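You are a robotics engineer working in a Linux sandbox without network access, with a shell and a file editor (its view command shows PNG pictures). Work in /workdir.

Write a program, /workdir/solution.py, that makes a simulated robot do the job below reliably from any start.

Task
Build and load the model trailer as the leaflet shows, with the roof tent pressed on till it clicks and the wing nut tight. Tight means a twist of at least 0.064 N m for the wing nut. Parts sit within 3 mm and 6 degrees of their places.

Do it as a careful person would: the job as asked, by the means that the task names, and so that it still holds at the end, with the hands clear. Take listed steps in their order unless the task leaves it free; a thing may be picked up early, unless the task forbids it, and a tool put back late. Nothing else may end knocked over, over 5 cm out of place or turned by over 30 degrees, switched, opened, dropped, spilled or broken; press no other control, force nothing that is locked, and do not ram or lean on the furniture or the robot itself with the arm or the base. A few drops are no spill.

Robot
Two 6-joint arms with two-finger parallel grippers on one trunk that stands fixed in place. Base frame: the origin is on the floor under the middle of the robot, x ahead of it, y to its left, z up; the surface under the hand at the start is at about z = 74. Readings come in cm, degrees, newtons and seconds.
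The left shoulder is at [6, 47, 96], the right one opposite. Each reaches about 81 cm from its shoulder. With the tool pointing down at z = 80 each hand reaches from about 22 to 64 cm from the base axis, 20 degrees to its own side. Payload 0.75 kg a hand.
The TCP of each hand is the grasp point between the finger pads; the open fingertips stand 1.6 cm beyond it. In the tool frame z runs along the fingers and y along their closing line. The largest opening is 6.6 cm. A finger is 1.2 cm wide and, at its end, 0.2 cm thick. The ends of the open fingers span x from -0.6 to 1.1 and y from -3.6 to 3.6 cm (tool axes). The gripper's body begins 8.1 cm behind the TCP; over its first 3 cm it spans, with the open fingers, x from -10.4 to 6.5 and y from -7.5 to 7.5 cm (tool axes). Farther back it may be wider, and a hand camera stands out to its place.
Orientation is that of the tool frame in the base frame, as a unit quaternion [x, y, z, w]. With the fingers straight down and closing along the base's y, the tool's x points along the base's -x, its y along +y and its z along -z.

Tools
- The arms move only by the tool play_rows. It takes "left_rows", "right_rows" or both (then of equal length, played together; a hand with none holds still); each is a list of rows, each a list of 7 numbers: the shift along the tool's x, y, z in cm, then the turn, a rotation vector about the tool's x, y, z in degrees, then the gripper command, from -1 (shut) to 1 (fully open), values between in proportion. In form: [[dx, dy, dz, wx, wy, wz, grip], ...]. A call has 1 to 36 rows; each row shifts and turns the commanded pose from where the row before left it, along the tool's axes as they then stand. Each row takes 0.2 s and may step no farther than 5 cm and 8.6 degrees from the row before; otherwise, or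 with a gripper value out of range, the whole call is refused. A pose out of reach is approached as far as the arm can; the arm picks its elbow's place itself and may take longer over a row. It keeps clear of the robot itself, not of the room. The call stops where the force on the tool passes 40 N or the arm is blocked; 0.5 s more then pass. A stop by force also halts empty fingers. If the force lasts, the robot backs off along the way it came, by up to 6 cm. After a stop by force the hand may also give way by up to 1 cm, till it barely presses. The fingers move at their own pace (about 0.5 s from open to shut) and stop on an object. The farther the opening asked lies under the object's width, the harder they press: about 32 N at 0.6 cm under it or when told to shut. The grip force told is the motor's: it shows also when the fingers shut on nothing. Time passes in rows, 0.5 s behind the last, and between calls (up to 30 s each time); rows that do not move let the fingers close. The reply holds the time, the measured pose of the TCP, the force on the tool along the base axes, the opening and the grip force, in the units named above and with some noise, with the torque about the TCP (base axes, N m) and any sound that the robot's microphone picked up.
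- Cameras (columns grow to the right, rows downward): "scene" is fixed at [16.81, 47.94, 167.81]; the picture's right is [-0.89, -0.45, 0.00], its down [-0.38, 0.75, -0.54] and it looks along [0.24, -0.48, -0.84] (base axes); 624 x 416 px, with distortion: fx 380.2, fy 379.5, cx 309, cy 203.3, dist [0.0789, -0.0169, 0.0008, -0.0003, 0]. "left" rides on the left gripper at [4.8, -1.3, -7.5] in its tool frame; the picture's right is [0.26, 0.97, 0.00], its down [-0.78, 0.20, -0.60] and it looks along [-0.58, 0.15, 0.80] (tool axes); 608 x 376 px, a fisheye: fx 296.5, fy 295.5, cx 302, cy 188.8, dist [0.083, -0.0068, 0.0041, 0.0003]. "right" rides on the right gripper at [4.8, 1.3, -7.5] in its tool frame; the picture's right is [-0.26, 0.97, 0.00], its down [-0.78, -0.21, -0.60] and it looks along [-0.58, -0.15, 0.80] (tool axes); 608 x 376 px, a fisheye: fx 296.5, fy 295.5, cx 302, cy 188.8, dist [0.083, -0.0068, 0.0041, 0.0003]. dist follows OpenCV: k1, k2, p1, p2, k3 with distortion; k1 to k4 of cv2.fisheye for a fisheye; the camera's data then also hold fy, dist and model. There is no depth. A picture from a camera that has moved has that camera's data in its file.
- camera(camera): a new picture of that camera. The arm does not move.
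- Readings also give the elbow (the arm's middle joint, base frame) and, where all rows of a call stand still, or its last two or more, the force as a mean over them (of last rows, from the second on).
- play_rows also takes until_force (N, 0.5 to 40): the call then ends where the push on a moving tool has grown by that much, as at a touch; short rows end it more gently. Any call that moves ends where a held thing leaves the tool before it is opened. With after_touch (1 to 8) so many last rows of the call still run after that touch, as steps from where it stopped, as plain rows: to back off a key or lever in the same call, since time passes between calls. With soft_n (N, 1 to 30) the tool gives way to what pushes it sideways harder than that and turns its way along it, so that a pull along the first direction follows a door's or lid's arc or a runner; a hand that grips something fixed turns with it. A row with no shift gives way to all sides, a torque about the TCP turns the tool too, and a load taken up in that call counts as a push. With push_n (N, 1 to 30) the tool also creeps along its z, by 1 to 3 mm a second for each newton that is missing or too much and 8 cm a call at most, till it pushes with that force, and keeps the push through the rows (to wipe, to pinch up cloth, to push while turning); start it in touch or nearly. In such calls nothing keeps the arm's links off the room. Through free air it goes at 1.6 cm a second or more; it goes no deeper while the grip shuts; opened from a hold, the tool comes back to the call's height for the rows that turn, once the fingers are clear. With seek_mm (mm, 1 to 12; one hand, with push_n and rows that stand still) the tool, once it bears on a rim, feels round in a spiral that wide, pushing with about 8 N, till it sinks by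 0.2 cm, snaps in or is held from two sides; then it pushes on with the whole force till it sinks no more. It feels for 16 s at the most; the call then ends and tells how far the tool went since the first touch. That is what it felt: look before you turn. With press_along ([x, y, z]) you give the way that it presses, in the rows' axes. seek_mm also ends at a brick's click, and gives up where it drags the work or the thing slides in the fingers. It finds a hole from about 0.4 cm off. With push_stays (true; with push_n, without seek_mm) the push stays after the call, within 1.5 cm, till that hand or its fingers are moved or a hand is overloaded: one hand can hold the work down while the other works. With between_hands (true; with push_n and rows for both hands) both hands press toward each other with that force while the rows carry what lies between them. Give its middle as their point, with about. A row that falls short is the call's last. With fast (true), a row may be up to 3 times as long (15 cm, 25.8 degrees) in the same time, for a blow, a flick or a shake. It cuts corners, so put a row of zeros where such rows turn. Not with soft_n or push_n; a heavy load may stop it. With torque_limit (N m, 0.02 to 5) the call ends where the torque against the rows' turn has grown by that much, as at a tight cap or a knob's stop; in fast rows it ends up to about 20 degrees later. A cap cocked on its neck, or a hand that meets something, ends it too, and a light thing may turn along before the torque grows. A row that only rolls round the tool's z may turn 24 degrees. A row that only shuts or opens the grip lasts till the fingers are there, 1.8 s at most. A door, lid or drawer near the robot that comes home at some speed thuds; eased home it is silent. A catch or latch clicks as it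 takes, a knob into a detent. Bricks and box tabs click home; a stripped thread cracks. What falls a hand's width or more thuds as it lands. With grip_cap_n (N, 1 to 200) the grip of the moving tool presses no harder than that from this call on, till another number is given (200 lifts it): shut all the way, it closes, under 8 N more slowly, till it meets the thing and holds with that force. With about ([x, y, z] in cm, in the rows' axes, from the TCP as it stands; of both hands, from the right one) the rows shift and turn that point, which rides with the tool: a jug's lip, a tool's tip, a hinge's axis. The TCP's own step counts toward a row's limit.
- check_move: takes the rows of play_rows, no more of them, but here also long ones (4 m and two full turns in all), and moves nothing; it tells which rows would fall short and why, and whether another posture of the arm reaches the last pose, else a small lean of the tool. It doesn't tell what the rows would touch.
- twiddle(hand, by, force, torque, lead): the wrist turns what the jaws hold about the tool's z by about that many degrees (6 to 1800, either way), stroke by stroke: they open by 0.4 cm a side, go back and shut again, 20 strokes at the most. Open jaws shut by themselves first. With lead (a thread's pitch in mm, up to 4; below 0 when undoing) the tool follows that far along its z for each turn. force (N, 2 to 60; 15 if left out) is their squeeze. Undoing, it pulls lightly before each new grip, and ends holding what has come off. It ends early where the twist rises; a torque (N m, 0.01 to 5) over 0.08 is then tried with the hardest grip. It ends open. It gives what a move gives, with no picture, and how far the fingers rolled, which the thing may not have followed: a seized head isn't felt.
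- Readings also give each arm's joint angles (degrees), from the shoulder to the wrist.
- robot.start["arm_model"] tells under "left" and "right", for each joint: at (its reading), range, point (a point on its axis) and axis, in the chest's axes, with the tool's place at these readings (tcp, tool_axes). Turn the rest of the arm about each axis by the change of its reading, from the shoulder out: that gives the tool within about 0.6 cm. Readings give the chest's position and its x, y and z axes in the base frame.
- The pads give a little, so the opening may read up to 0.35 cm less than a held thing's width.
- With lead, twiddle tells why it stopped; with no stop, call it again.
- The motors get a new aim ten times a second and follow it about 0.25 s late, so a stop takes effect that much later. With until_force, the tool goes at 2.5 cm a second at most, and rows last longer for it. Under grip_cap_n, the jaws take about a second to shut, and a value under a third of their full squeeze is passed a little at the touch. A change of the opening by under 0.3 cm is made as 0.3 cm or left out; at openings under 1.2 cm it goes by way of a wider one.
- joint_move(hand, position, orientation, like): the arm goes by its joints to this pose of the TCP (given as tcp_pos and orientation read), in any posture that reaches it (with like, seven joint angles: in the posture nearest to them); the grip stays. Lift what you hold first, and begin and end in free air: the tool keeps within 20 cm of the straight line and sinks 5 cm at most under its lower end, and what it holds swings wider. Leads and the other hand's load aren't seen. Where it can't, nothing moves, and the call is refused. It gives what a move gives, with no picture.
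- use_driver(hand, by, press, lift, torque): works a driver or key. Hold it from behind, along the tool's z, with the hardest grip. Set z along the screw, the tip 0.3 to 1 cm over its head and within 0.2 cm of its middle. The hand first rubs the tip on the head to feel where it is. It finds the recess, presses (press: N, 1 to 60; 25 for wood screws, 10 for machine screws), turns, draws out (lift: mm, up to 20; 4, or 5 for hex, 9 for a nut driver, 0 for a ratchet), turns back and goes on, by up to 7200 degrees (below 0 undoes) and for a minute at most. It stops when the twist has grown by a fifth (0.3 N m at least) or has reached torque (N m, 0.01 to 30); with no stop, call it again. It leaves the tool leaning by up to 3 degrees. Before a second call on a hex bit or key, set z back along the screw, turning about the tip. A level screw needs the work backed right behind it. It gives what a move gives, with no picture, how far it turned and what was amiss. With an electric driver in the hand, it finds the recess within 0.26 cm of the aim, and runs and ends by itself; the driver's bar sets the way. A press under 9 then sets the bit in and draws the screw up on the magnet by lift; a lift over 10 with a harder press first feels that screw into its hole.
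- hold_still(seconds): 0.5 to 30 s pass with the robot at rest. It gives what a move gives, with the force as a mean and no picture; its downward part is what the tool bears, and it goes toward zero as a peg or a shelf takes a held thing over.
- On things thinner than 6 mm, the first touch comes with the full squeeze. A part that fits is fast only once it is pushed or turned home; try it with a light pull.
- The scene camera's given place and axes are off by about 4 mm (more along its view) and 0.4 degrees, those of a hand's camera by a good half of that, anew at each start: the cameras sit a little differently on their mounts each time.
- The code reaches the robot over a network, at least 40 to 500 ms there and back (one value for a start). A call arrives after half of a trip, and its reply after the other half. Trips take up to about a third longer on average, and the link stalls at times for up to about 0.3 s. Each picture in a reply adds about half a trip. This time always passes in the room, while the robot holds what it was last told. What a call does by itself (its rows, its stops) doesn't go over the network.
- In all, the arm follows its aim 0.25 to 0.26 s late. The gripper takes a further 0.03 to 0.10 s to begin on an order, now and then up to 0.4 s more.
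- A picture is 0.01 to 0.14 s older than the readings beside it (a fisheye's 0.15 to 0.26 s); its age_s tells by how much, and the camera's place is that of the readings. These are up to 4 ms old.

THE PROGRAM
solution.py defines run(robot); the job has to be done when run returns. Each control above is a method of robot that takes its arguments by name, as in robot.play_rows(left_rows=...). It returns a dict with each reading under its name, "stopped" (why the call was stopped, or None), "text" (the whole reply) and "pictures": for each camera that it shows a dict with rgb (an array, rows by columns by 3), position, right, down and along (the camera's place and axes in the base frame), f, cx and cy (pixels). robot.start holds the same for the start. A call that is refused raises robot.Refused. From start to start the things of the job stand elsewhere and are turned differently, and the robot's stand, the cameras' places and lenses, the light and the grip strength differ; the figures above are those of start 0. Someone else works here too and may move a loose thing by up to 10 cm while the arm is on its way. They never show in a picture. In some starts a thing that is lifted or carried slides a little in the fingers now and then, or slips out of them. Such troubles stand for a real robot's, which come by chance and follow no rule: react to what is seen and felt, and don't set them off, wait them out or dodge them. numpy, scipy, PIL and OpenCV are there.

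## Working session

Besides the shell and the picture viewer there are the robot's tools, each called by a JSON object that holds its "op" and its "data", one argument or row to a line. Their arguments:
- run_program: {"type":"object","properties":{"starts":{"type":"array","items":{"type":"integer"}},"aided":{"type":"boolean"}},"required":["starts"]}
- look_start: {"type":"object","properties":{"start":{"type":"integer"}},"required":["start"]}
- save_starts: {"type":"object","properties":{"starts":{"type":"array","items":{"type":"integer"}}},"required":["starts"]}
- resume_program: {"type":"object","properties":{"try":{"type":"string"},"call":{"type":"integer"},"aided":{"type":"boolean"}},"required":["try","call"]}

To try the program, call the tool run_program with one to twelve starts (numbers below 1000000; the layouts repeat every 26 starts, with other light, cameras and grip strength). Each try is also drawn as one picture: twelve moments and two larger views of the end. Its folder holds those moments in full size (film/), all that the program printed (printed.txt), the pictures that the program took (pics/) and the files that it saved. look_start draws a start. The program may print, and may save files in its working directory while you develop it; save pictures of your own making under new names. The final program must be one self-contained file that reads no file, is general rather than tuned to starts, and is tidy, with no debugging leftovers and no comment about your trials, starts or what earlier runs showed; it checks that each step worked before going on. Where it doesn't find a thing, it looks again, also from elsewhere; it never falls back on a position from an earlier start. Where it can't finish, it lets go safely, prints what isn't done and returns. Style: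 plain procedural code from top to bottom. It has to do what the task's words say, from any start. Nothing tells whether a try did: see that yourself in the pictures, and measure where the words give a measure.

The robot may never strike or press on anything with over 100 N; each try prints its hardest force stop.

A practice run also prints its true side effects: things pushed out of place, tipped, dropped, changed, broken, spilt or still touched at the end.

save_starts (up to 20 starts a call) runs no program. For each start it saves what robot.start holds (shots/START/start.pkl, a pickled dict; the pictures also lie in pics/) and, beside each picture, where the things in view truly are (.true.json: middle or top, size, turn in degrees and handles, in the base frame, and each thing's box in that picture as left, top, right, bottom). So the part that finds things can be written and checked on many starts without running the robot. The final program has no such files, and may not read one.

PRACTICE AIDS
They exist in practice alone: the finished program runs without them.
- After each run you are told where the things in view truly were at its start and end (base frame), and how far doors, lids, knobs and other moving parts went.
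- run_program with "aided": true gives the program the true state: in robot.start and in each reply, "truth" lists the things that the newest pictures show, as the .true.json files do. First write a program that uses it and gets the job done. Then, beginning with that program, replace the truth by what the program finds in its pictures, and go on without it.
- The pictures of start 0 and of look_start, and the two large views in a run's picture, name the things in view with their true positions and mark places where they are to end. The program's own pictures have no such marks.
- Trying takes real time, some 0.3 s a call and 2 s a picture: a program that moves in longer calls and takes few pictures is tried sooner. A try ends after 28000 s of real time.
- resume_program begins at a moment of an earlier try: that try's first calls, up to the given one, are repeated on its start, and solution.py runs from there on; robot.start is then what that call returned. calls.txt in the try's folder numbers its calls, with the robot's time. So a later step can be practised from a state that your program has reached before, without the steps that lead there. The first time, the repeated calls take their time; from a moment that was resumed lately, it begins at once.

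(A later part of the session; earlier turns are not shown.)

```bash
cd /workdir; wc -l src/*; cat build.py; cat src/10_geometry.py src/20_shapes.py
```

```text
   127 src/10_geometry.py
    94 src/20_shapes.py
   170 src/25_models.py
   179 src/30_vision.py
   160 src/40_arms.py
   123 src/45_space.py
   133 src/50_sight.py
   383 src/55_find.py
   245 src/60_plan.py
   350 src/70_hands.py
   191 src/75_insert.py
   242 src/80_steps.py
    77 src/90_job.py
  2474 total
"""build.py [final] [extra files...]: joins src/ into solution.py"""
import glob, re, sys
final = 'final' in sys.argv
text = ''.join(open(f).read().rstrip() + '\n\n\n' for f in sorted(glob.glob('/workdir/src/*.py')))
if final:
    text = ''.join(l for l in text.splitlines(True) if not re.match(r'\s*(trace|checkpoint|shown)\(', l)).rstrip() + '\n'
else:
    text += ''.join(open(f).read() + '\n\n' for f in sys.argv[1:]) + open('/workdir/dev/tail.py').read()
compile(text, 'solution.py', 'exec')
open('/workdir/solution.py', 'w').write(text)
print(len(text.splitlines()), 'lines')
from itertools import chain, product

import cv2
import numpy as np
from scipy.optimize import least_squares
from scipy.spatial import ConvexHull, KDTree
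from scipy.spatial.transform import Rotation

# ---------------------------------------------------------------------------------------------
# Frames and cameras. Lengths are in cm, angles in degrees, frames are 4 x 4 matrices.
# ---------------------------------------------------------------------------------------------


def frame(position=(0, 0, 0), rotation=None):
    m = np.eye(4)
    m[:3, 3] = position
    if rotation is not None:
        m[:3, :3] = rotation
    return m


def turn(axis, angle):
    """The frame turned about the x (0), y (1) or z (2) axis."""
    c, s = np.cos(np.radians(angle)), np.sin(np.radians(angle))
    i, j = (axis + 1) % 3, (axis + 2) % 3
    m = np.eye(4)
    m[i, i], m[i, j], m[j, i], m[j, j] = c, -s, s, c
    return m


def flat(x, y, z, yaw=0.0):
    return frame((x, y, z)) @ turn(2, yaw)


def raised(m, height):
    return frame((0, 0, height)) @ m


def backed(m, distance):
    return m @ frame((0, 0, -distance))


def inverse(m):
    return frame(-m[:3, :3].T @ m[:3, 3], m[:3, :3].T)


def carry(m, points):
    return np.asarray(points, float) @ m[:3, :3].T + m[:3, 3]


def from_twist(d):
    return frame(d[:3], Rotation.from_rotvec(np.radians(d[3:])).as_matrix())


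def to_twist(m):
    return np.r_[m[:3, 3], np.degrees(Rotation.from_matrix(m[:3, :3]).as_rotvec())]


def gap(a, b):
    """Distance and angle between two frames."""
    d = to_twist(inverse(a) @ b)
    return np.linalg.norm(d[:3]), np.linalg.norm(d[3:])


def blend(a, b, share):
    return a @ from_twist(share * to_twist(inverse(a) @ b))


def yaw_of(m):
    return np.degrees(np.arctan2(m[1, 0] - m[0, 1], m[0, 0] + m[1, 1]))


def tilt_of(m):
    return np.degrees(np.arccos(np.clip(m[2, 2], -1, 1)))


def unit(v):
    v = np.asarray(v, float)
    return v / (np.linalg.norm(v, axis=-1, keepdims=True) + 1e-12)


def skew(v):
    return np.cross(np.eye(3), v)


def adjoint(m):
    """Turns a small twist given in the frame m into the same motion in m's parent frame."""
    r = m[:3, :3]
    return np.block([[r, np.radians(skew(m[:3, 3]) @ r)], [np.zeros((3, 3)), r]])


def spread(*sigmas):
    return np.diag(np.square(np.array(sigmas, float)))


def to_pixels(lens, p):
    """Pixels of points given in the camera's frame."""
    k = lens["dist"]
    if lens["model"] == "fisheye":
        r = np.hypot(p[..., 0], p[..., 1]) + 1e-9
        t = np.arctan2(r, p[..., 2])
        s = t * (1 + t**2 * (k[0] + t**2 * (k[1] + t**2 * (k[2] + t**2 * k[3])))) / r
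        x, y = p[..., 0] * s, p[..., 1] * s
    else:
        depth = np.maximum(p[..., 2], 1e-3)
        a, b = np.clip(p[..., 0] / depth, -1.3, 1.3), np.clip(p[..., 1] / depth, -1.3, 1.3)
        r2 = a * a + b * b
        s = 1 + r2 * (k[0] + r2 * (k[1] + r2 * k[4]))
        x = a * s + 2 * k[2] * a * b + k[3] * (r2 + 2 * a * a)
        y = b * s + 2 * k[3] * a * b + k[2] * (r2 + 2 * b * b)
    return np.stack([lens["f"] * x + lens["cx"], lens["fy"] * y + lens["cy"]], -1)


def to_rays(lens, pixels):
    """Unit directions, in the camera's frame, of pixels."""
    pixels = np.asarray(pixels, float)
    x, y = (pixels[..., 0] - lens["cx"]) / lens["f"], (pixels[..., 1] - lens["cy"]) / lens["fy"]
    fisheye = lens["model"] == "fisheye"
    k = lens["dist"][:4] if fisheye else (*lens["dist"][:2], lens["dist"][4], 0)
    d = np.hypot(x, y) + 1e-9
    t = d
    for _ in range(12):
        t = d / (1 + t**2 * (k[0] + t**2 * (k[1] + t**2 * (k[2] + t**2 * k[3]))))
    t = t if fisheye else np.arctan(t)
    return np.stack([x / d * np.sin(t), y / d * np.sin(t), np.cos(t)], -1)


# ---------------------------------------------------------------------------------------------
# Shapes: each is a set of convex solids and painted outlines, with points along its edges.
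# ---------------------------------------------------------------------------------------------


def block(x0, x1, y0, y1, z0, z1, r=0.0):
    """Corners of a box whose edges are rounded by r."""
    low, high = np.minimum([x0, y0, z0], [x1, y1, z1]) + r, np.maximum([x0, y0, z0], [x1, y1, z1]) - r
    signs = np.array([(i, j, k) for i in (-1, 1) for j in (-1, 1) for k in (-1, 1)])
    bulge = unit([(1, 0, 0), (0, 1, 0), (0, 0, 1), (1, 1, 0), (1, 0, 1), (0, 1, 1)]) if r else np.zeros((1, 3))
    return np.concatenate([np.where(s > 0, high, low) + r * s * bulge for s in signs])


def slab(half_x, half_y, z0, z1, r=0.0):
    return block(-half_x, half_x, -half_y, half_y, z0, z1, r)


def ring(x, y, z, radius, n=16):
    a = np.arange(n) * 2 * np.pi / n
    return np.c_[x + radius * np.cos(a), y + radius * np.sin(a), np.full(n, z)]


def lathe(x, y, profile, n=16):
    """A solid of revolution from (radius, height) pairs."""
    return np.concatenate([ring(x, y, z, radius, n) for radius, z in profile])


def peg(x, y, z, length, radius=0.25):
    return lathe(x, y, [(radius, z), (radius, z + 0.65 * length), (0.3 * radius, z + length)], 10)


def strut(a, b, width, z0, z1):
    side = unit([a[1] - b[1], b[0] - a[0]]) * width / 2
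    return np.array([(*(np.array(p) + s * side), z) for p in (a, b) for s in (-1, 1) for z in (z0, z1)])


def circle_mark(x, y, z, radius, n=12):
    points = ring(x, y, z, radius / np.cos(np.pi / n) ** 0.67, n)
    return np.vstack([points, points[:1]]), (0, 0, 1)


def strap_marks(x, width, half_y, z0, z1):
    """Both borders of a strap that runs up one side of a body, over its top and down again."""
    marks = []
    for at in (x - width / 2, x + width / 2):
        marks.append((np.array([(at, -half_y, z1), (at, half_y, z1)]), (0, 0, 1)))
        marks += [(np.array([(at, s * half_y, z0), (at, s * half_y, z1)]), (0, s, 0)) for s in (-1, 1)]
    return marks


def make_shape(solids, marks=(), screens=(), spacing=0.3):
    """Screens are solids that hide what lies behind them but whose own edges aren't followed."""
    planes, edges, base = [], [], 0
    for index, points in enumerate([*solids, *screens]):
        hull = ConvexHull(points)
        planes.append(np.unique(hull.equations.round(5), axis=0))
        if index >= len(solids):
            continue
        for i, (corners, others) in enumerate(zip(hull.simplices, hull.neighbors)):
            for k, j in enumerate(others):
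                n1, n2 = hull.equations[i, :3], hull.equations[j, :3]
                if j > i and n1 @ n2 < 0.9998:
                    edges.append((*(base + np.delete(corners, k)), *n1, *n2, n1 @ n2 < 0.62))
        base += len(points)
    for points, normal in marks:
        edges += [(base + i, base + i + 1, *normal, *normal, True) for i in range(len(points) - 1)]
        base += len(points)
    corners = np.concatenate([*solids, *(points for points, _ in marks)])
    edges = np.array(edges, float)
    ends = edges[:, :2].astype(int)
    lengths = np.linalg.norm(corners[ends[:, 1]] - corners[ends[:, 0]], axis=1)
    counts = np.maximum(1, np.round(lengths / spacing)).astype(int)
    which = np.repeat(np.arange(len(edges)), counts)
    share = np.concatenate([(np.arange(n) + 0.5) / n for n in counts])[:, None]
    a, b = corners[ends[which, 0]], corners[ends[which, 1]]
    bodies = [*solids, *screens]
    middles = np.array([(points.min(0) + points.max(0)) / 2 for points in bodies])
    radii = np.array([np.linalg.norm(points - middle, axis=1).max() for points, middle in zip(bodies, middles)])
    return {"points": a + share * (b - a), "steps": (b - a) / counts[which, None], "sharp": edges[which, 8] > 0,
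            "normals": edges[which, 2:8].reshape(-1, 2, 3), "planes": planes, "solids": bodies,
            "middles": middles, "radii": radii}


def joined(members):
    """One shape out of several, each given with its pose."""
    whole = {"planes": [planes @ inverse(pose) for shape, pose in members for planes in shape["planes"]],
             "solids": [carry(pose, solid) for shape, pose in members for solid in shape["solids"]]}
    for key in ("points", "middles"):
        whole[key] = np.concatenate([carry(pose, shape[key]) for shape, pose in members])
    for key in ("steps", "normals"):
        whole[key] = np.concatenate([shape[key] @ pose[:3, :3].T for shape, pose in members])
    for key in ("sharp", "radii"):
        whole[key] = np.concatenate([shape[key] for shape, _ in members])
    return whole
```

```bash
cd /workdir; cat src/70_hands.py
```

```text
# ---------------------------------------------------------------------------------------------
# Handling: looking closely, taking a part, and putting it down.
# ---------------------------------------------------------------------------------------------
SEEN = 0.5


def named(job, kind):
    return [thing for thing in job["things"] if thing["kind"] == kind]


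def held_pose(job, hand):
    return tool_pose(job, hand) @ job["arms"][hand]["hold"]


def look(job, hand):
    """A new view from a hand; what it holds is taken to be where it was in the fingers."""
    arm = job["arms"][hand]
    if arm["load"]:
        arm["load"]["pose"] = held_pose(job, hand)
    return take_view(job, hand)


def in_holder(job, part):
    if part["name"] not in HOLDERS or part["pose"] is None:
        return False
    return np.dot(gap(job["board"]["pose"] @ flat(*HOLDERS[part["name"]]), part["pose"]), (1, 0.1)) < 1.2


def sight_stock(job, view, part):
    """Refits a part in its holder by the board and all that the holders hold. False if they aren't seen."""
    board, stock = job["board"], [thing for thing in job["things"] if in_holder(job, thing)]
    whole = joined([(board["shape"], np.eye(4)), *((thing["shape"], flat(*HOLDERS[thing["name"]])) for thing in stock)])
    fit = fit_pose(view, whole, board["pose"], wrist_doubt(view, board["pose"], 0.15, 0.35), blockers(job, board, *stock))
    trace("   stock", fit["match"], fit["count"], to_twist(inverse(part["pose"]) @ fit["pose"] @ flat(*HOLDERS[part["name"]])))
    if fit["match"] < SEEN or fit["count"] < 60:
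        return False
    part["pose"] = fit["pose"] @ flat(*HOLDERS[part["name"]])
    return True


def sight(job, view, part, shift, angle):
    """Refits a resting part near where it is believed to be. Gives how well the picture shows it there, or 0."""
    stocked = in_holder(job, part) and sight_stock(job, view, part)
    doubt = doubt_about(part, part["pose"], shift, angle) + wrist_doubt(view, part["pose"], 0.06, 0.15)
    doubt = doubt_about(part, part["pose"], 0.03, 0.3) if stocked else doubt
    fit = fit_pose(view, part["shape"], part["pose"], doubt, blockers(job, part))
    trace("   sight", part["name"], fit["match"], fit["count"], to_twist(inverse(part["pose"]) @ fit["pose"]))
    shown(view, part["shape"], fit, "sight " + part["name"])
    if fit["match"] < (FOUND if stocked or part["kind"] == "nut" else SEEN) or fit["count"] < 15:
        return 0
    part["pose"] = fit["pose"]
    return fit["match"]


def sight_load(job, view):
    """Refits a held part, which may have slid in the fingers. False if the picture doesn't show it."""
    arm = job["arms"][view["by"]]
    part, pose, pads = arm["load"], view["tool"] @ arm["hold"], view["tool"] @ frame(FINGERTIP)
    best = None
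    for slide in (0.15, 0.5, 1.1):
        doubt = spinless(part, seen_from(pose, pads, spread(slide, 0.06, slide, 1.2 + 3 * slide, 16 * slide, 1.2)))
        if slide < 1 or best["match"] < 0.62:
            fit = fit_pose(view, part["shape"], pose, doubt, blockers(job, part))
            best = fit if best is None or fit["match"] > best["match"] + 0.06 else best
    trace("   load", part["name"], best["match"], best["count"], to_twist(inverse(pads) @ best["pose"] @ inverse(pose) @ pads))
    shown(view, part["shape"], best, "load " + part["name"])
    if best["match"] < FOUND or best["count"] < 10:
        return False
    part["pose"], part["doubt"], arm["hold"] = best["pose"], best["doubt"], inverse(view["tool"]) @ best["pose"]
    return True


def level_trailer(job):
    pose = job["trailer"]["pose"]
    return flat(*pose[:2, 3], job["board"]["pose"][2, 3] + DECK_HEIGHT, yaw_of(pose))


def sight_trailer(job, view, carrier, shift):
    """Refits the trailer with all that is on it, then by the carrier alone: the things that take the next part."""
    load, pose, whole = on_trailer(job), level_trailer(job), loaded_trailer(job)
    doubt = wrist_doubt(view, pose, 0.15, 0.35) + spread(shift, shift, 0.05, 0.1, 0.1, 4 * shift)
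    fit = fit_pose(view, whole, pose, doubt, blockers(job, *load))
    trace("   trailer", fit["match"], fit["count"], to_twist(inverse(job["trailer"]["pose"]) @ fit["pose"]))
    shown(view, whole, fit, "trailer")
    if fit["match"] < SEEN or fit["count"] < 40:
        return False
    move_trailer(job, fit["pose"])
    if len(load) > 1:
        members = named(job, carrier)
        part = joined([(thing["shape"], thing["seat"]) for thing in members])
        doubt = 4 * fit["doubt"] + spread(0.05, 0.05, 0.03, 0.1, 0.1, 0.2)
        fine = refine_pose(view, part, fit["pose"], fit["pose"], doubt, blockers(job, *members))
        trace("    carrier", fine["match"], fine["count"], to_twist(inverse(fit["pose"]) @ fine["pose"]))
        if fine["match"] > SEEN:
            move_trailer(job, fine["pose"])
    return True


def nearer_hand(point):
    return min(HANDS, key=lambda hand: np.linalg.norm(point - SHOULDERS[hand]))


def views_round(job, hand, point, distance):
    """Views down onto a point from several sides."""
    arm = job["arms"][hand]
    outward = np.degrees(np.arctan2(*(point - SHOULDERS[hand])[1::-1]))
    arm["opening"] = 0 if arm["load"] else WIDE_OPEN
    for yaw in outward + np.array([-110, -20, 110]):
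        pose = look_pose(job, hand, point, distance, yaw, 25, yaw + 180)
        if pose is not None and travel(job, hand, pose):
            yield look(job, hand)


def search_trailer(job, hand):
    """Looks for the trailer round where it was last. False if it isn't found."""
    for view in views_round(job, hand, job["trailer"]["pose"][:3, 3], 30):
        fit = find_large(view, loaded_trailer(job), level_trailer(job), 10, blockers(job, *on_trailer(job)))
        if fit:
            trace("REFOUND TRAILER", to_twist(inverse(job["trailer"]["pose"]) @ fit["pose"]))
            move_trailer(job, fit["pose"])
            return True
    return False


def search(job, part):
    """Looks for a part round where it was last, then all over the table. False if it isn't found."""
    board, views, found = job["board"]["pose"], [], [(FOUND, None)]
    last, part["pose"] = [] if part["pose"] is None else [carry(part["pose"], part["skin"].mean(0))], None
    for point in last + list(carry(board, [(-10, 32, 0), (12, 32, 0), (-8, 8, 0), (-8, -14, 0), (-6, -38, 0), (12, -20, 0)])):
        point[2] = board[2, 3]
        views = views[-3:] + list(views_round(job, nearer_hand(point), point, 28))
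        found += [locate(job, part, views, likely_spots(job, part, views))] if views else []
        if last and point is last[0] and found[-1][0] < SURELY_FOUND:
            found.append(comb(job, part, views, point))
        score, pose = max(found, key=lambda entry: entry[0])
        trace("SEARCH", part["name"], point, score, pose is not None and to_twist(pose))
        if score > (SEEN if part["kind"] == "nut" else 0.58):
            break
    part["pose"] = pose
    return pose is not None


def backed_clear(job, space, pose, distance):
    """The pose, backed off at least so far, and farther till the wide open hand is well clear."""
    fingers = finger_points(job, WIDE_OPEN, WIDE_OPEN / 2)
    while distance < 16 and clearance(job, space, backed(pose, distance), fingers) < 3:
        distance += 1
    return backed(pose, distance)


def reachable(hand, pose):
    return within_reach(hand, pose) if strain(hand, pose) == np.inf else pose


def roomy_opening(job, space, pose, width, least):
    """An opening for a thing of this width that leaves the most room both inside and outside the fingers."""
    for play, level in ((2.0, 3), (1.4, 3), (1.2, 2), (0.9, 2), (0.7, 1)):
        opening = min(WIDE_OPEN, width + play)
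        if play > least and clearance(job, space, pose, finger_points(job, opening)) >= level:
            return opening
    return min(WIDE_OPEN, width + least)


def withdraw(job, hand, distance=7):
    """Draws the open fingers back from a thing, then opens them wide."""
    pose = tool_pose(job, hand)
    glide(job, hand, backed(pose, 2.5), 0.8)
    glide(job, hand, reachable(hand, backed_clear(job, height_map(job), pose, distance)))
    set_opening(job, hand, WIDE_OPEN)


def close_on(job, hand, pose, width):
    """Goes in to a pose and shuts the fingers. False unless they then hold something of this width."""
    arm = job["arms"][hand]
    glide(job, hand, backed(pose, 0.6), 0.7)
    if gap(tool_pose(job, hand), backed(pose, 0.6))[0] < 0.7 and settle(job, hand, pose, 0.13):
        trace("   in", to_twist(inverse(pose) @ tool_pose(job, hand)))
        opening = arm["opening"]
        if gap(tool_pose(job, hand), pose)[0] < 0.45 and set_opening(job, hand, 0) and -0.4 < arm["width"] - width < 0.25:
            trace("   shut", arm["width"], width, job["reply"][hand + "_grip_force"])
            return True
        trace("   GRASP FAILED", arm["width"], width, to_twist(inverse(pose) @ tool_pose(job, hand)))
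        set_opening(job, hand, opening)
    trace("   NO GRASP", to_twist(inverse(pose) @ tool_pose(job, hand)))
    withdraw(job, hand)
    return False


def grip(job, part, move):
    """From a hand's length away, looks at a part and grips it. False if that didn't work, None if it isn't there."""
    hand, grasp, planned = move["hand"], move["grasp"], part["pose"]
    arm, space = job["arms"][hand], height_map(job, [part["name"]])
    if not sight(job, look(job, hand), part, 0.35, 4):
        return None
    if np.dot(gap(planned, part["pose"]), (1, 0.1)) > 1.6:
        trace("   ELSEWHERE", part["name"])
        return False
    pose = part["pose"] @ grasp
    set_opening(job, hand, roomy_opening(job, space, pose, move["width"], PLAY_TO_TAKE - 0.1))
    inside = carry(inverse(grasp), part["skin"])
    inside = inside[(np.abs(inside[:, 0] - FINGERTIP[0]) < 1.5) & (np.abs(inside[:, 1]) < move["width"] / 2 + 0.3)]
    glide(job, hand, backed(pose, FINGERTIP[2] - inside[:, 2].min() + 0.9), 1.5)
    part["failed"].append((hand, grasp))
    if not sight(job, look(job, hand), part, 0.08, 1):
        trace("   UNSEEN CLOSE", part["name"])
        withdraw(job, hand)
        return False if sight(job, look(job, hand), part, 0.35, 4) else None
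    if not close_on(job, hand, part["pose"] @ grasp, move["width"]):
        return False
    slid = to_twist(inverse(tool_pose(job, hand)) @ part["pose"] @ grasp) * (1, 0, 1, 0, 1, 0)
    arm.update(load=part, hold=from_twist(slid) @ inverse(grasp), held=arm["width"], source=part["pose"])
    part["failed"] = []
    return True


def take(job, part, move):
    """Goes to a resting part and grips it. False if that didn't work; the part's pose is then what is known."""
    hand = move["hand"]
    job["arms"][hand]["opening"] = WIDE_OPEN
    travel(job, hand, reachable(hand, backed_clear(job, height_map(job), part["pose"] @ move["grasp"], 7)))
    taken = grip(job, part, move)
    if taken is None:
        search(job, part)
    return taken


def holding(job, hand):
    """Whether the hand still has its part. If not, the hand is opened."""
    arm = job["arms"][hand]
    if arm["load"] and ("left the tool" in (job["reply"]["stopped"] or "") or arm["width"] < arm["held"] - 0.3):
        trace("   LOST", arm["load"]["name"], arm["width"], arm["held"], tool_pose(job, hand)[:3, 3])
        arm["load"]["pose"], arm["load"] = held_pose(job, hand), None
        set_opening(job, hand, min(WIDE_OPEN, arm["held"] + PLAY_TO_TAKE))
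    return arm["load"] is not None


def carrying_pose(job, hand, pose, height=0.0):
    """The tool's pose that brings the held part to a pose, or so high over it."""
    return reachable(hand, raised(pose, height) @ inverse(job["arms"][hand]["hold"]))


def carry_to(job, hand, pose, height):
    """Draws the held part from under any overhang, lifts it and takes it over a pose. False if it is lost on the way."""
    shift = way_out(job, job["arms"][hand]["load"], 1, True)
    if shift is not None and shift.any():
        trace("  OUT", shift)
        glide(job, hand, raised(tool_pose(job, hand), 0.5), 0.5, free=False)
        glide(job, hand, frame(1.2 * shift) @ tool_pose(job, hand), 0.7, free=False)
    glide(job, hand, reachable(hand, raised(tool_pose(job, hand), 1.8)), 0.6, free=False)
    for _ in range(3):
        if not holding(job, hand) or travel(job, hand, carrying_pose(job, hand, pose, height)):
            break
    return holding(job, hand)


def let_go(job, hand, play):
    arm = job["arms"][hand]
    part, pose = arm["load"], tool_pose(job, hand)
    opening = roomy_opening(job, height_map(job, [part["name"]]), pose, arm["width"], play)
    part["pose"], arm["load"] = held_pose(job, hand), None
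    set_opening(job, hand, min(opening, arm["width"] + 1.4))
    withdraw(job, hand)


def set_down(job, hand, pose):
    """Puts the held part down on the board or table. False if it is lost on the way."""
    part = job["arms"][hand]["load"]
    if not carry_to(job, hand, pose, 2.0):
        return False
    sight_load(job, look(job, hand))
    glide(job, hand, carrying_pose(job, hand, pose, 0.7), 0.7)
    glide(job, hand, carrying_pose(job, hand, pose, -0.15), 0.3, free=False)
    if not holding(job, hand):
        return False
    trace("   down", to_twist(inverse(pose) @ held_pose(job, hand)))
    let_go(job, hand, PLAY_TO_TAKE)
    part["pose"] = pose
    return True


def spare_place(job, hand):
    """Where the held part can be put away: in its holder, or on the handiest free spot."""
    arm, part = job["arms"][hand], job["arms"][hand]["load"]
    poses = relay_poses(job, {**part, "pose": frame(part["pose"][:3, 3])}, height_map(job, [part["name"]]))
    if part["name"] in HOLDERS or not poses:
        return job["board"]["pose"] @ flat(*HOLDERS.get(part["name"], (0, 0, 0)))
    return min(poses, key=lambda pose: strain(hand, pose @ inverse(arm["hold"])))


def hand_over(job, move):
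    """Passes the held part to the other hand in free air. False unless that hand then has it."""
    giver, onward = move["hand"], move["then"]
    taker, part = onward["hand"], job["arms"][giver]["load"]
    if not carry_to(job, giver, move["goal"], 0):
        return False
    sight_load(job, look(job, giver))
    job["arms"][taker].update(parked=False, opening=WIDE_OPEN)
    start, goal = (arm_joints(taker, pose) for pose in (tool_pose(job, taker), backed(part["pose"] @ onward["grasp"], HANDOVER_RUN)))
    follow(job, taker, swing_path(taker, start, goal))
    for _ in range(3):
        glide(job, taker, backed(part["pose"] @ onward["grasp"], 7))
        if not holding(job, giver) or grip(job, part, onward):
            break
    leaving = giver if job["arms"][taker]["load"] else taker
    if leaving == giver:
        let_go(job, giver, PLAY_TO_TAKE)
        job["arms"][taker]["source"] = spare_place(job, taker)
    glide(job, leaving, backed(part["pose"] @ (move if leaving == giver else onward)["grasp"], HANDOVER_RUN))
    park(job, leaving)
    trace("  HANDED", leaving == giver)
    return holding(job, taker)


def dragging_pose(job, part, shift):
    """The hand and the pose in which its shut fingertips can best press on a part's top all along a shift, or None."""
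    space, tops, fingers = height_map(job, [part["name"]]), height_map(job)[0], finger_points(job, 0)[::2]
    cells = np.argwhere(cv2.erode((tops > space[0] + 0.3).astype(np.uint8), np.ones((7, 7), np.uint8)))
    spots = np.c_[MAP_CORNER + CELL * cells, tops[tuple(cells.T)] - CELL][::1 + len(cells) // 40]
    turns = np.array([pointing(yaw, lean, toward) for yaw in range(0, 360, 30)
                      for lean, toward in [(0, 0), *product((20, 40), range(0, 360, 45))]])
    aside = np.linalg.norm(np.cross(spots - carry(part["pose"], part["skin"].mean(0)), unit(shift) + (0, 0, 1e-3))[:, 2:], axis=1)
    poses = np.array([frame(spot) @ turns @ frame(-FINGERTIP) for spot in spots]).reshape(-1, 4, 4)
    costs = np.array([strain(hand, np.stack([poses, frame(shift) @ poses])).sum(0) for hand in HANDS])
    costs += 4 * (1 + poses[:, 2, 2]) + 0.5 * np.repeat(aside, len(turns))
    for k, index in zip(*np.unravel_index(np.argsort(costs, axis=None)[:np.isfinite(costs).sum()], costs.shape)):
        way = (poses[index], backed(poses[index], 4), frame(shift / 2) @ poses[index], frame(shift) @ poses[index])
        if all(clearance(job, space, raised(pose, 0.3), fingers) > 1 for pose in way):
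            return HANDS[k], poses[index]
    return None, None


def drag_free(job, part):
    """Drags a part that no hand can grip into the open, pressing on its top. False if there is no way to."""
    shift = next((shift for level in (4, 3) if (shift := way_out(job, part, level, False)) is not None and shift.any()), None)
    hand, pose = (None, None) if shift is None else dragging_pose(job, part, shift)
    trace("DRAG", part["name"], shift, hand)
    if hand is None:
        return False
    touch, arm = inverse(part["pose"]) @ pose, job["arms"][hand]
    arm["opening"] = WIDE_OPEN
    travel(job, hand, reachable(hand, backed_clear(job, height_map(job), pose, 7)))
    if sight(job, look(job, hand), part, 0.35, 4) and gap(part["pose"] @ touch, pose)[0] < 1:
        set_opening(job, hand, 0)
        glide(job, hand, backed(part["pose"] @ touch, 0.8), 1.0)
        glide(job, hand, part["pose"] @ touch, 0.3, free=False)
        aims = [frame(shift * share) @ arm["aim"] for share in np.r_[0, 0, 0, 0, np.linspace(0, 1.15, 20)]]
        play(job, hand, aims, push_n=4, press_along=[float(value) for value in -tool_pose(job, hand)[2, :3]])
        arm["aim"], part["pose"] = arm_pose(hand, arm["read"]), frame(shift) @ part["pose"]
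        withdraw(job, hand)
    return bool(sight(job, look(job, hand), part, 0.7, 10)) or search(job, part)
```

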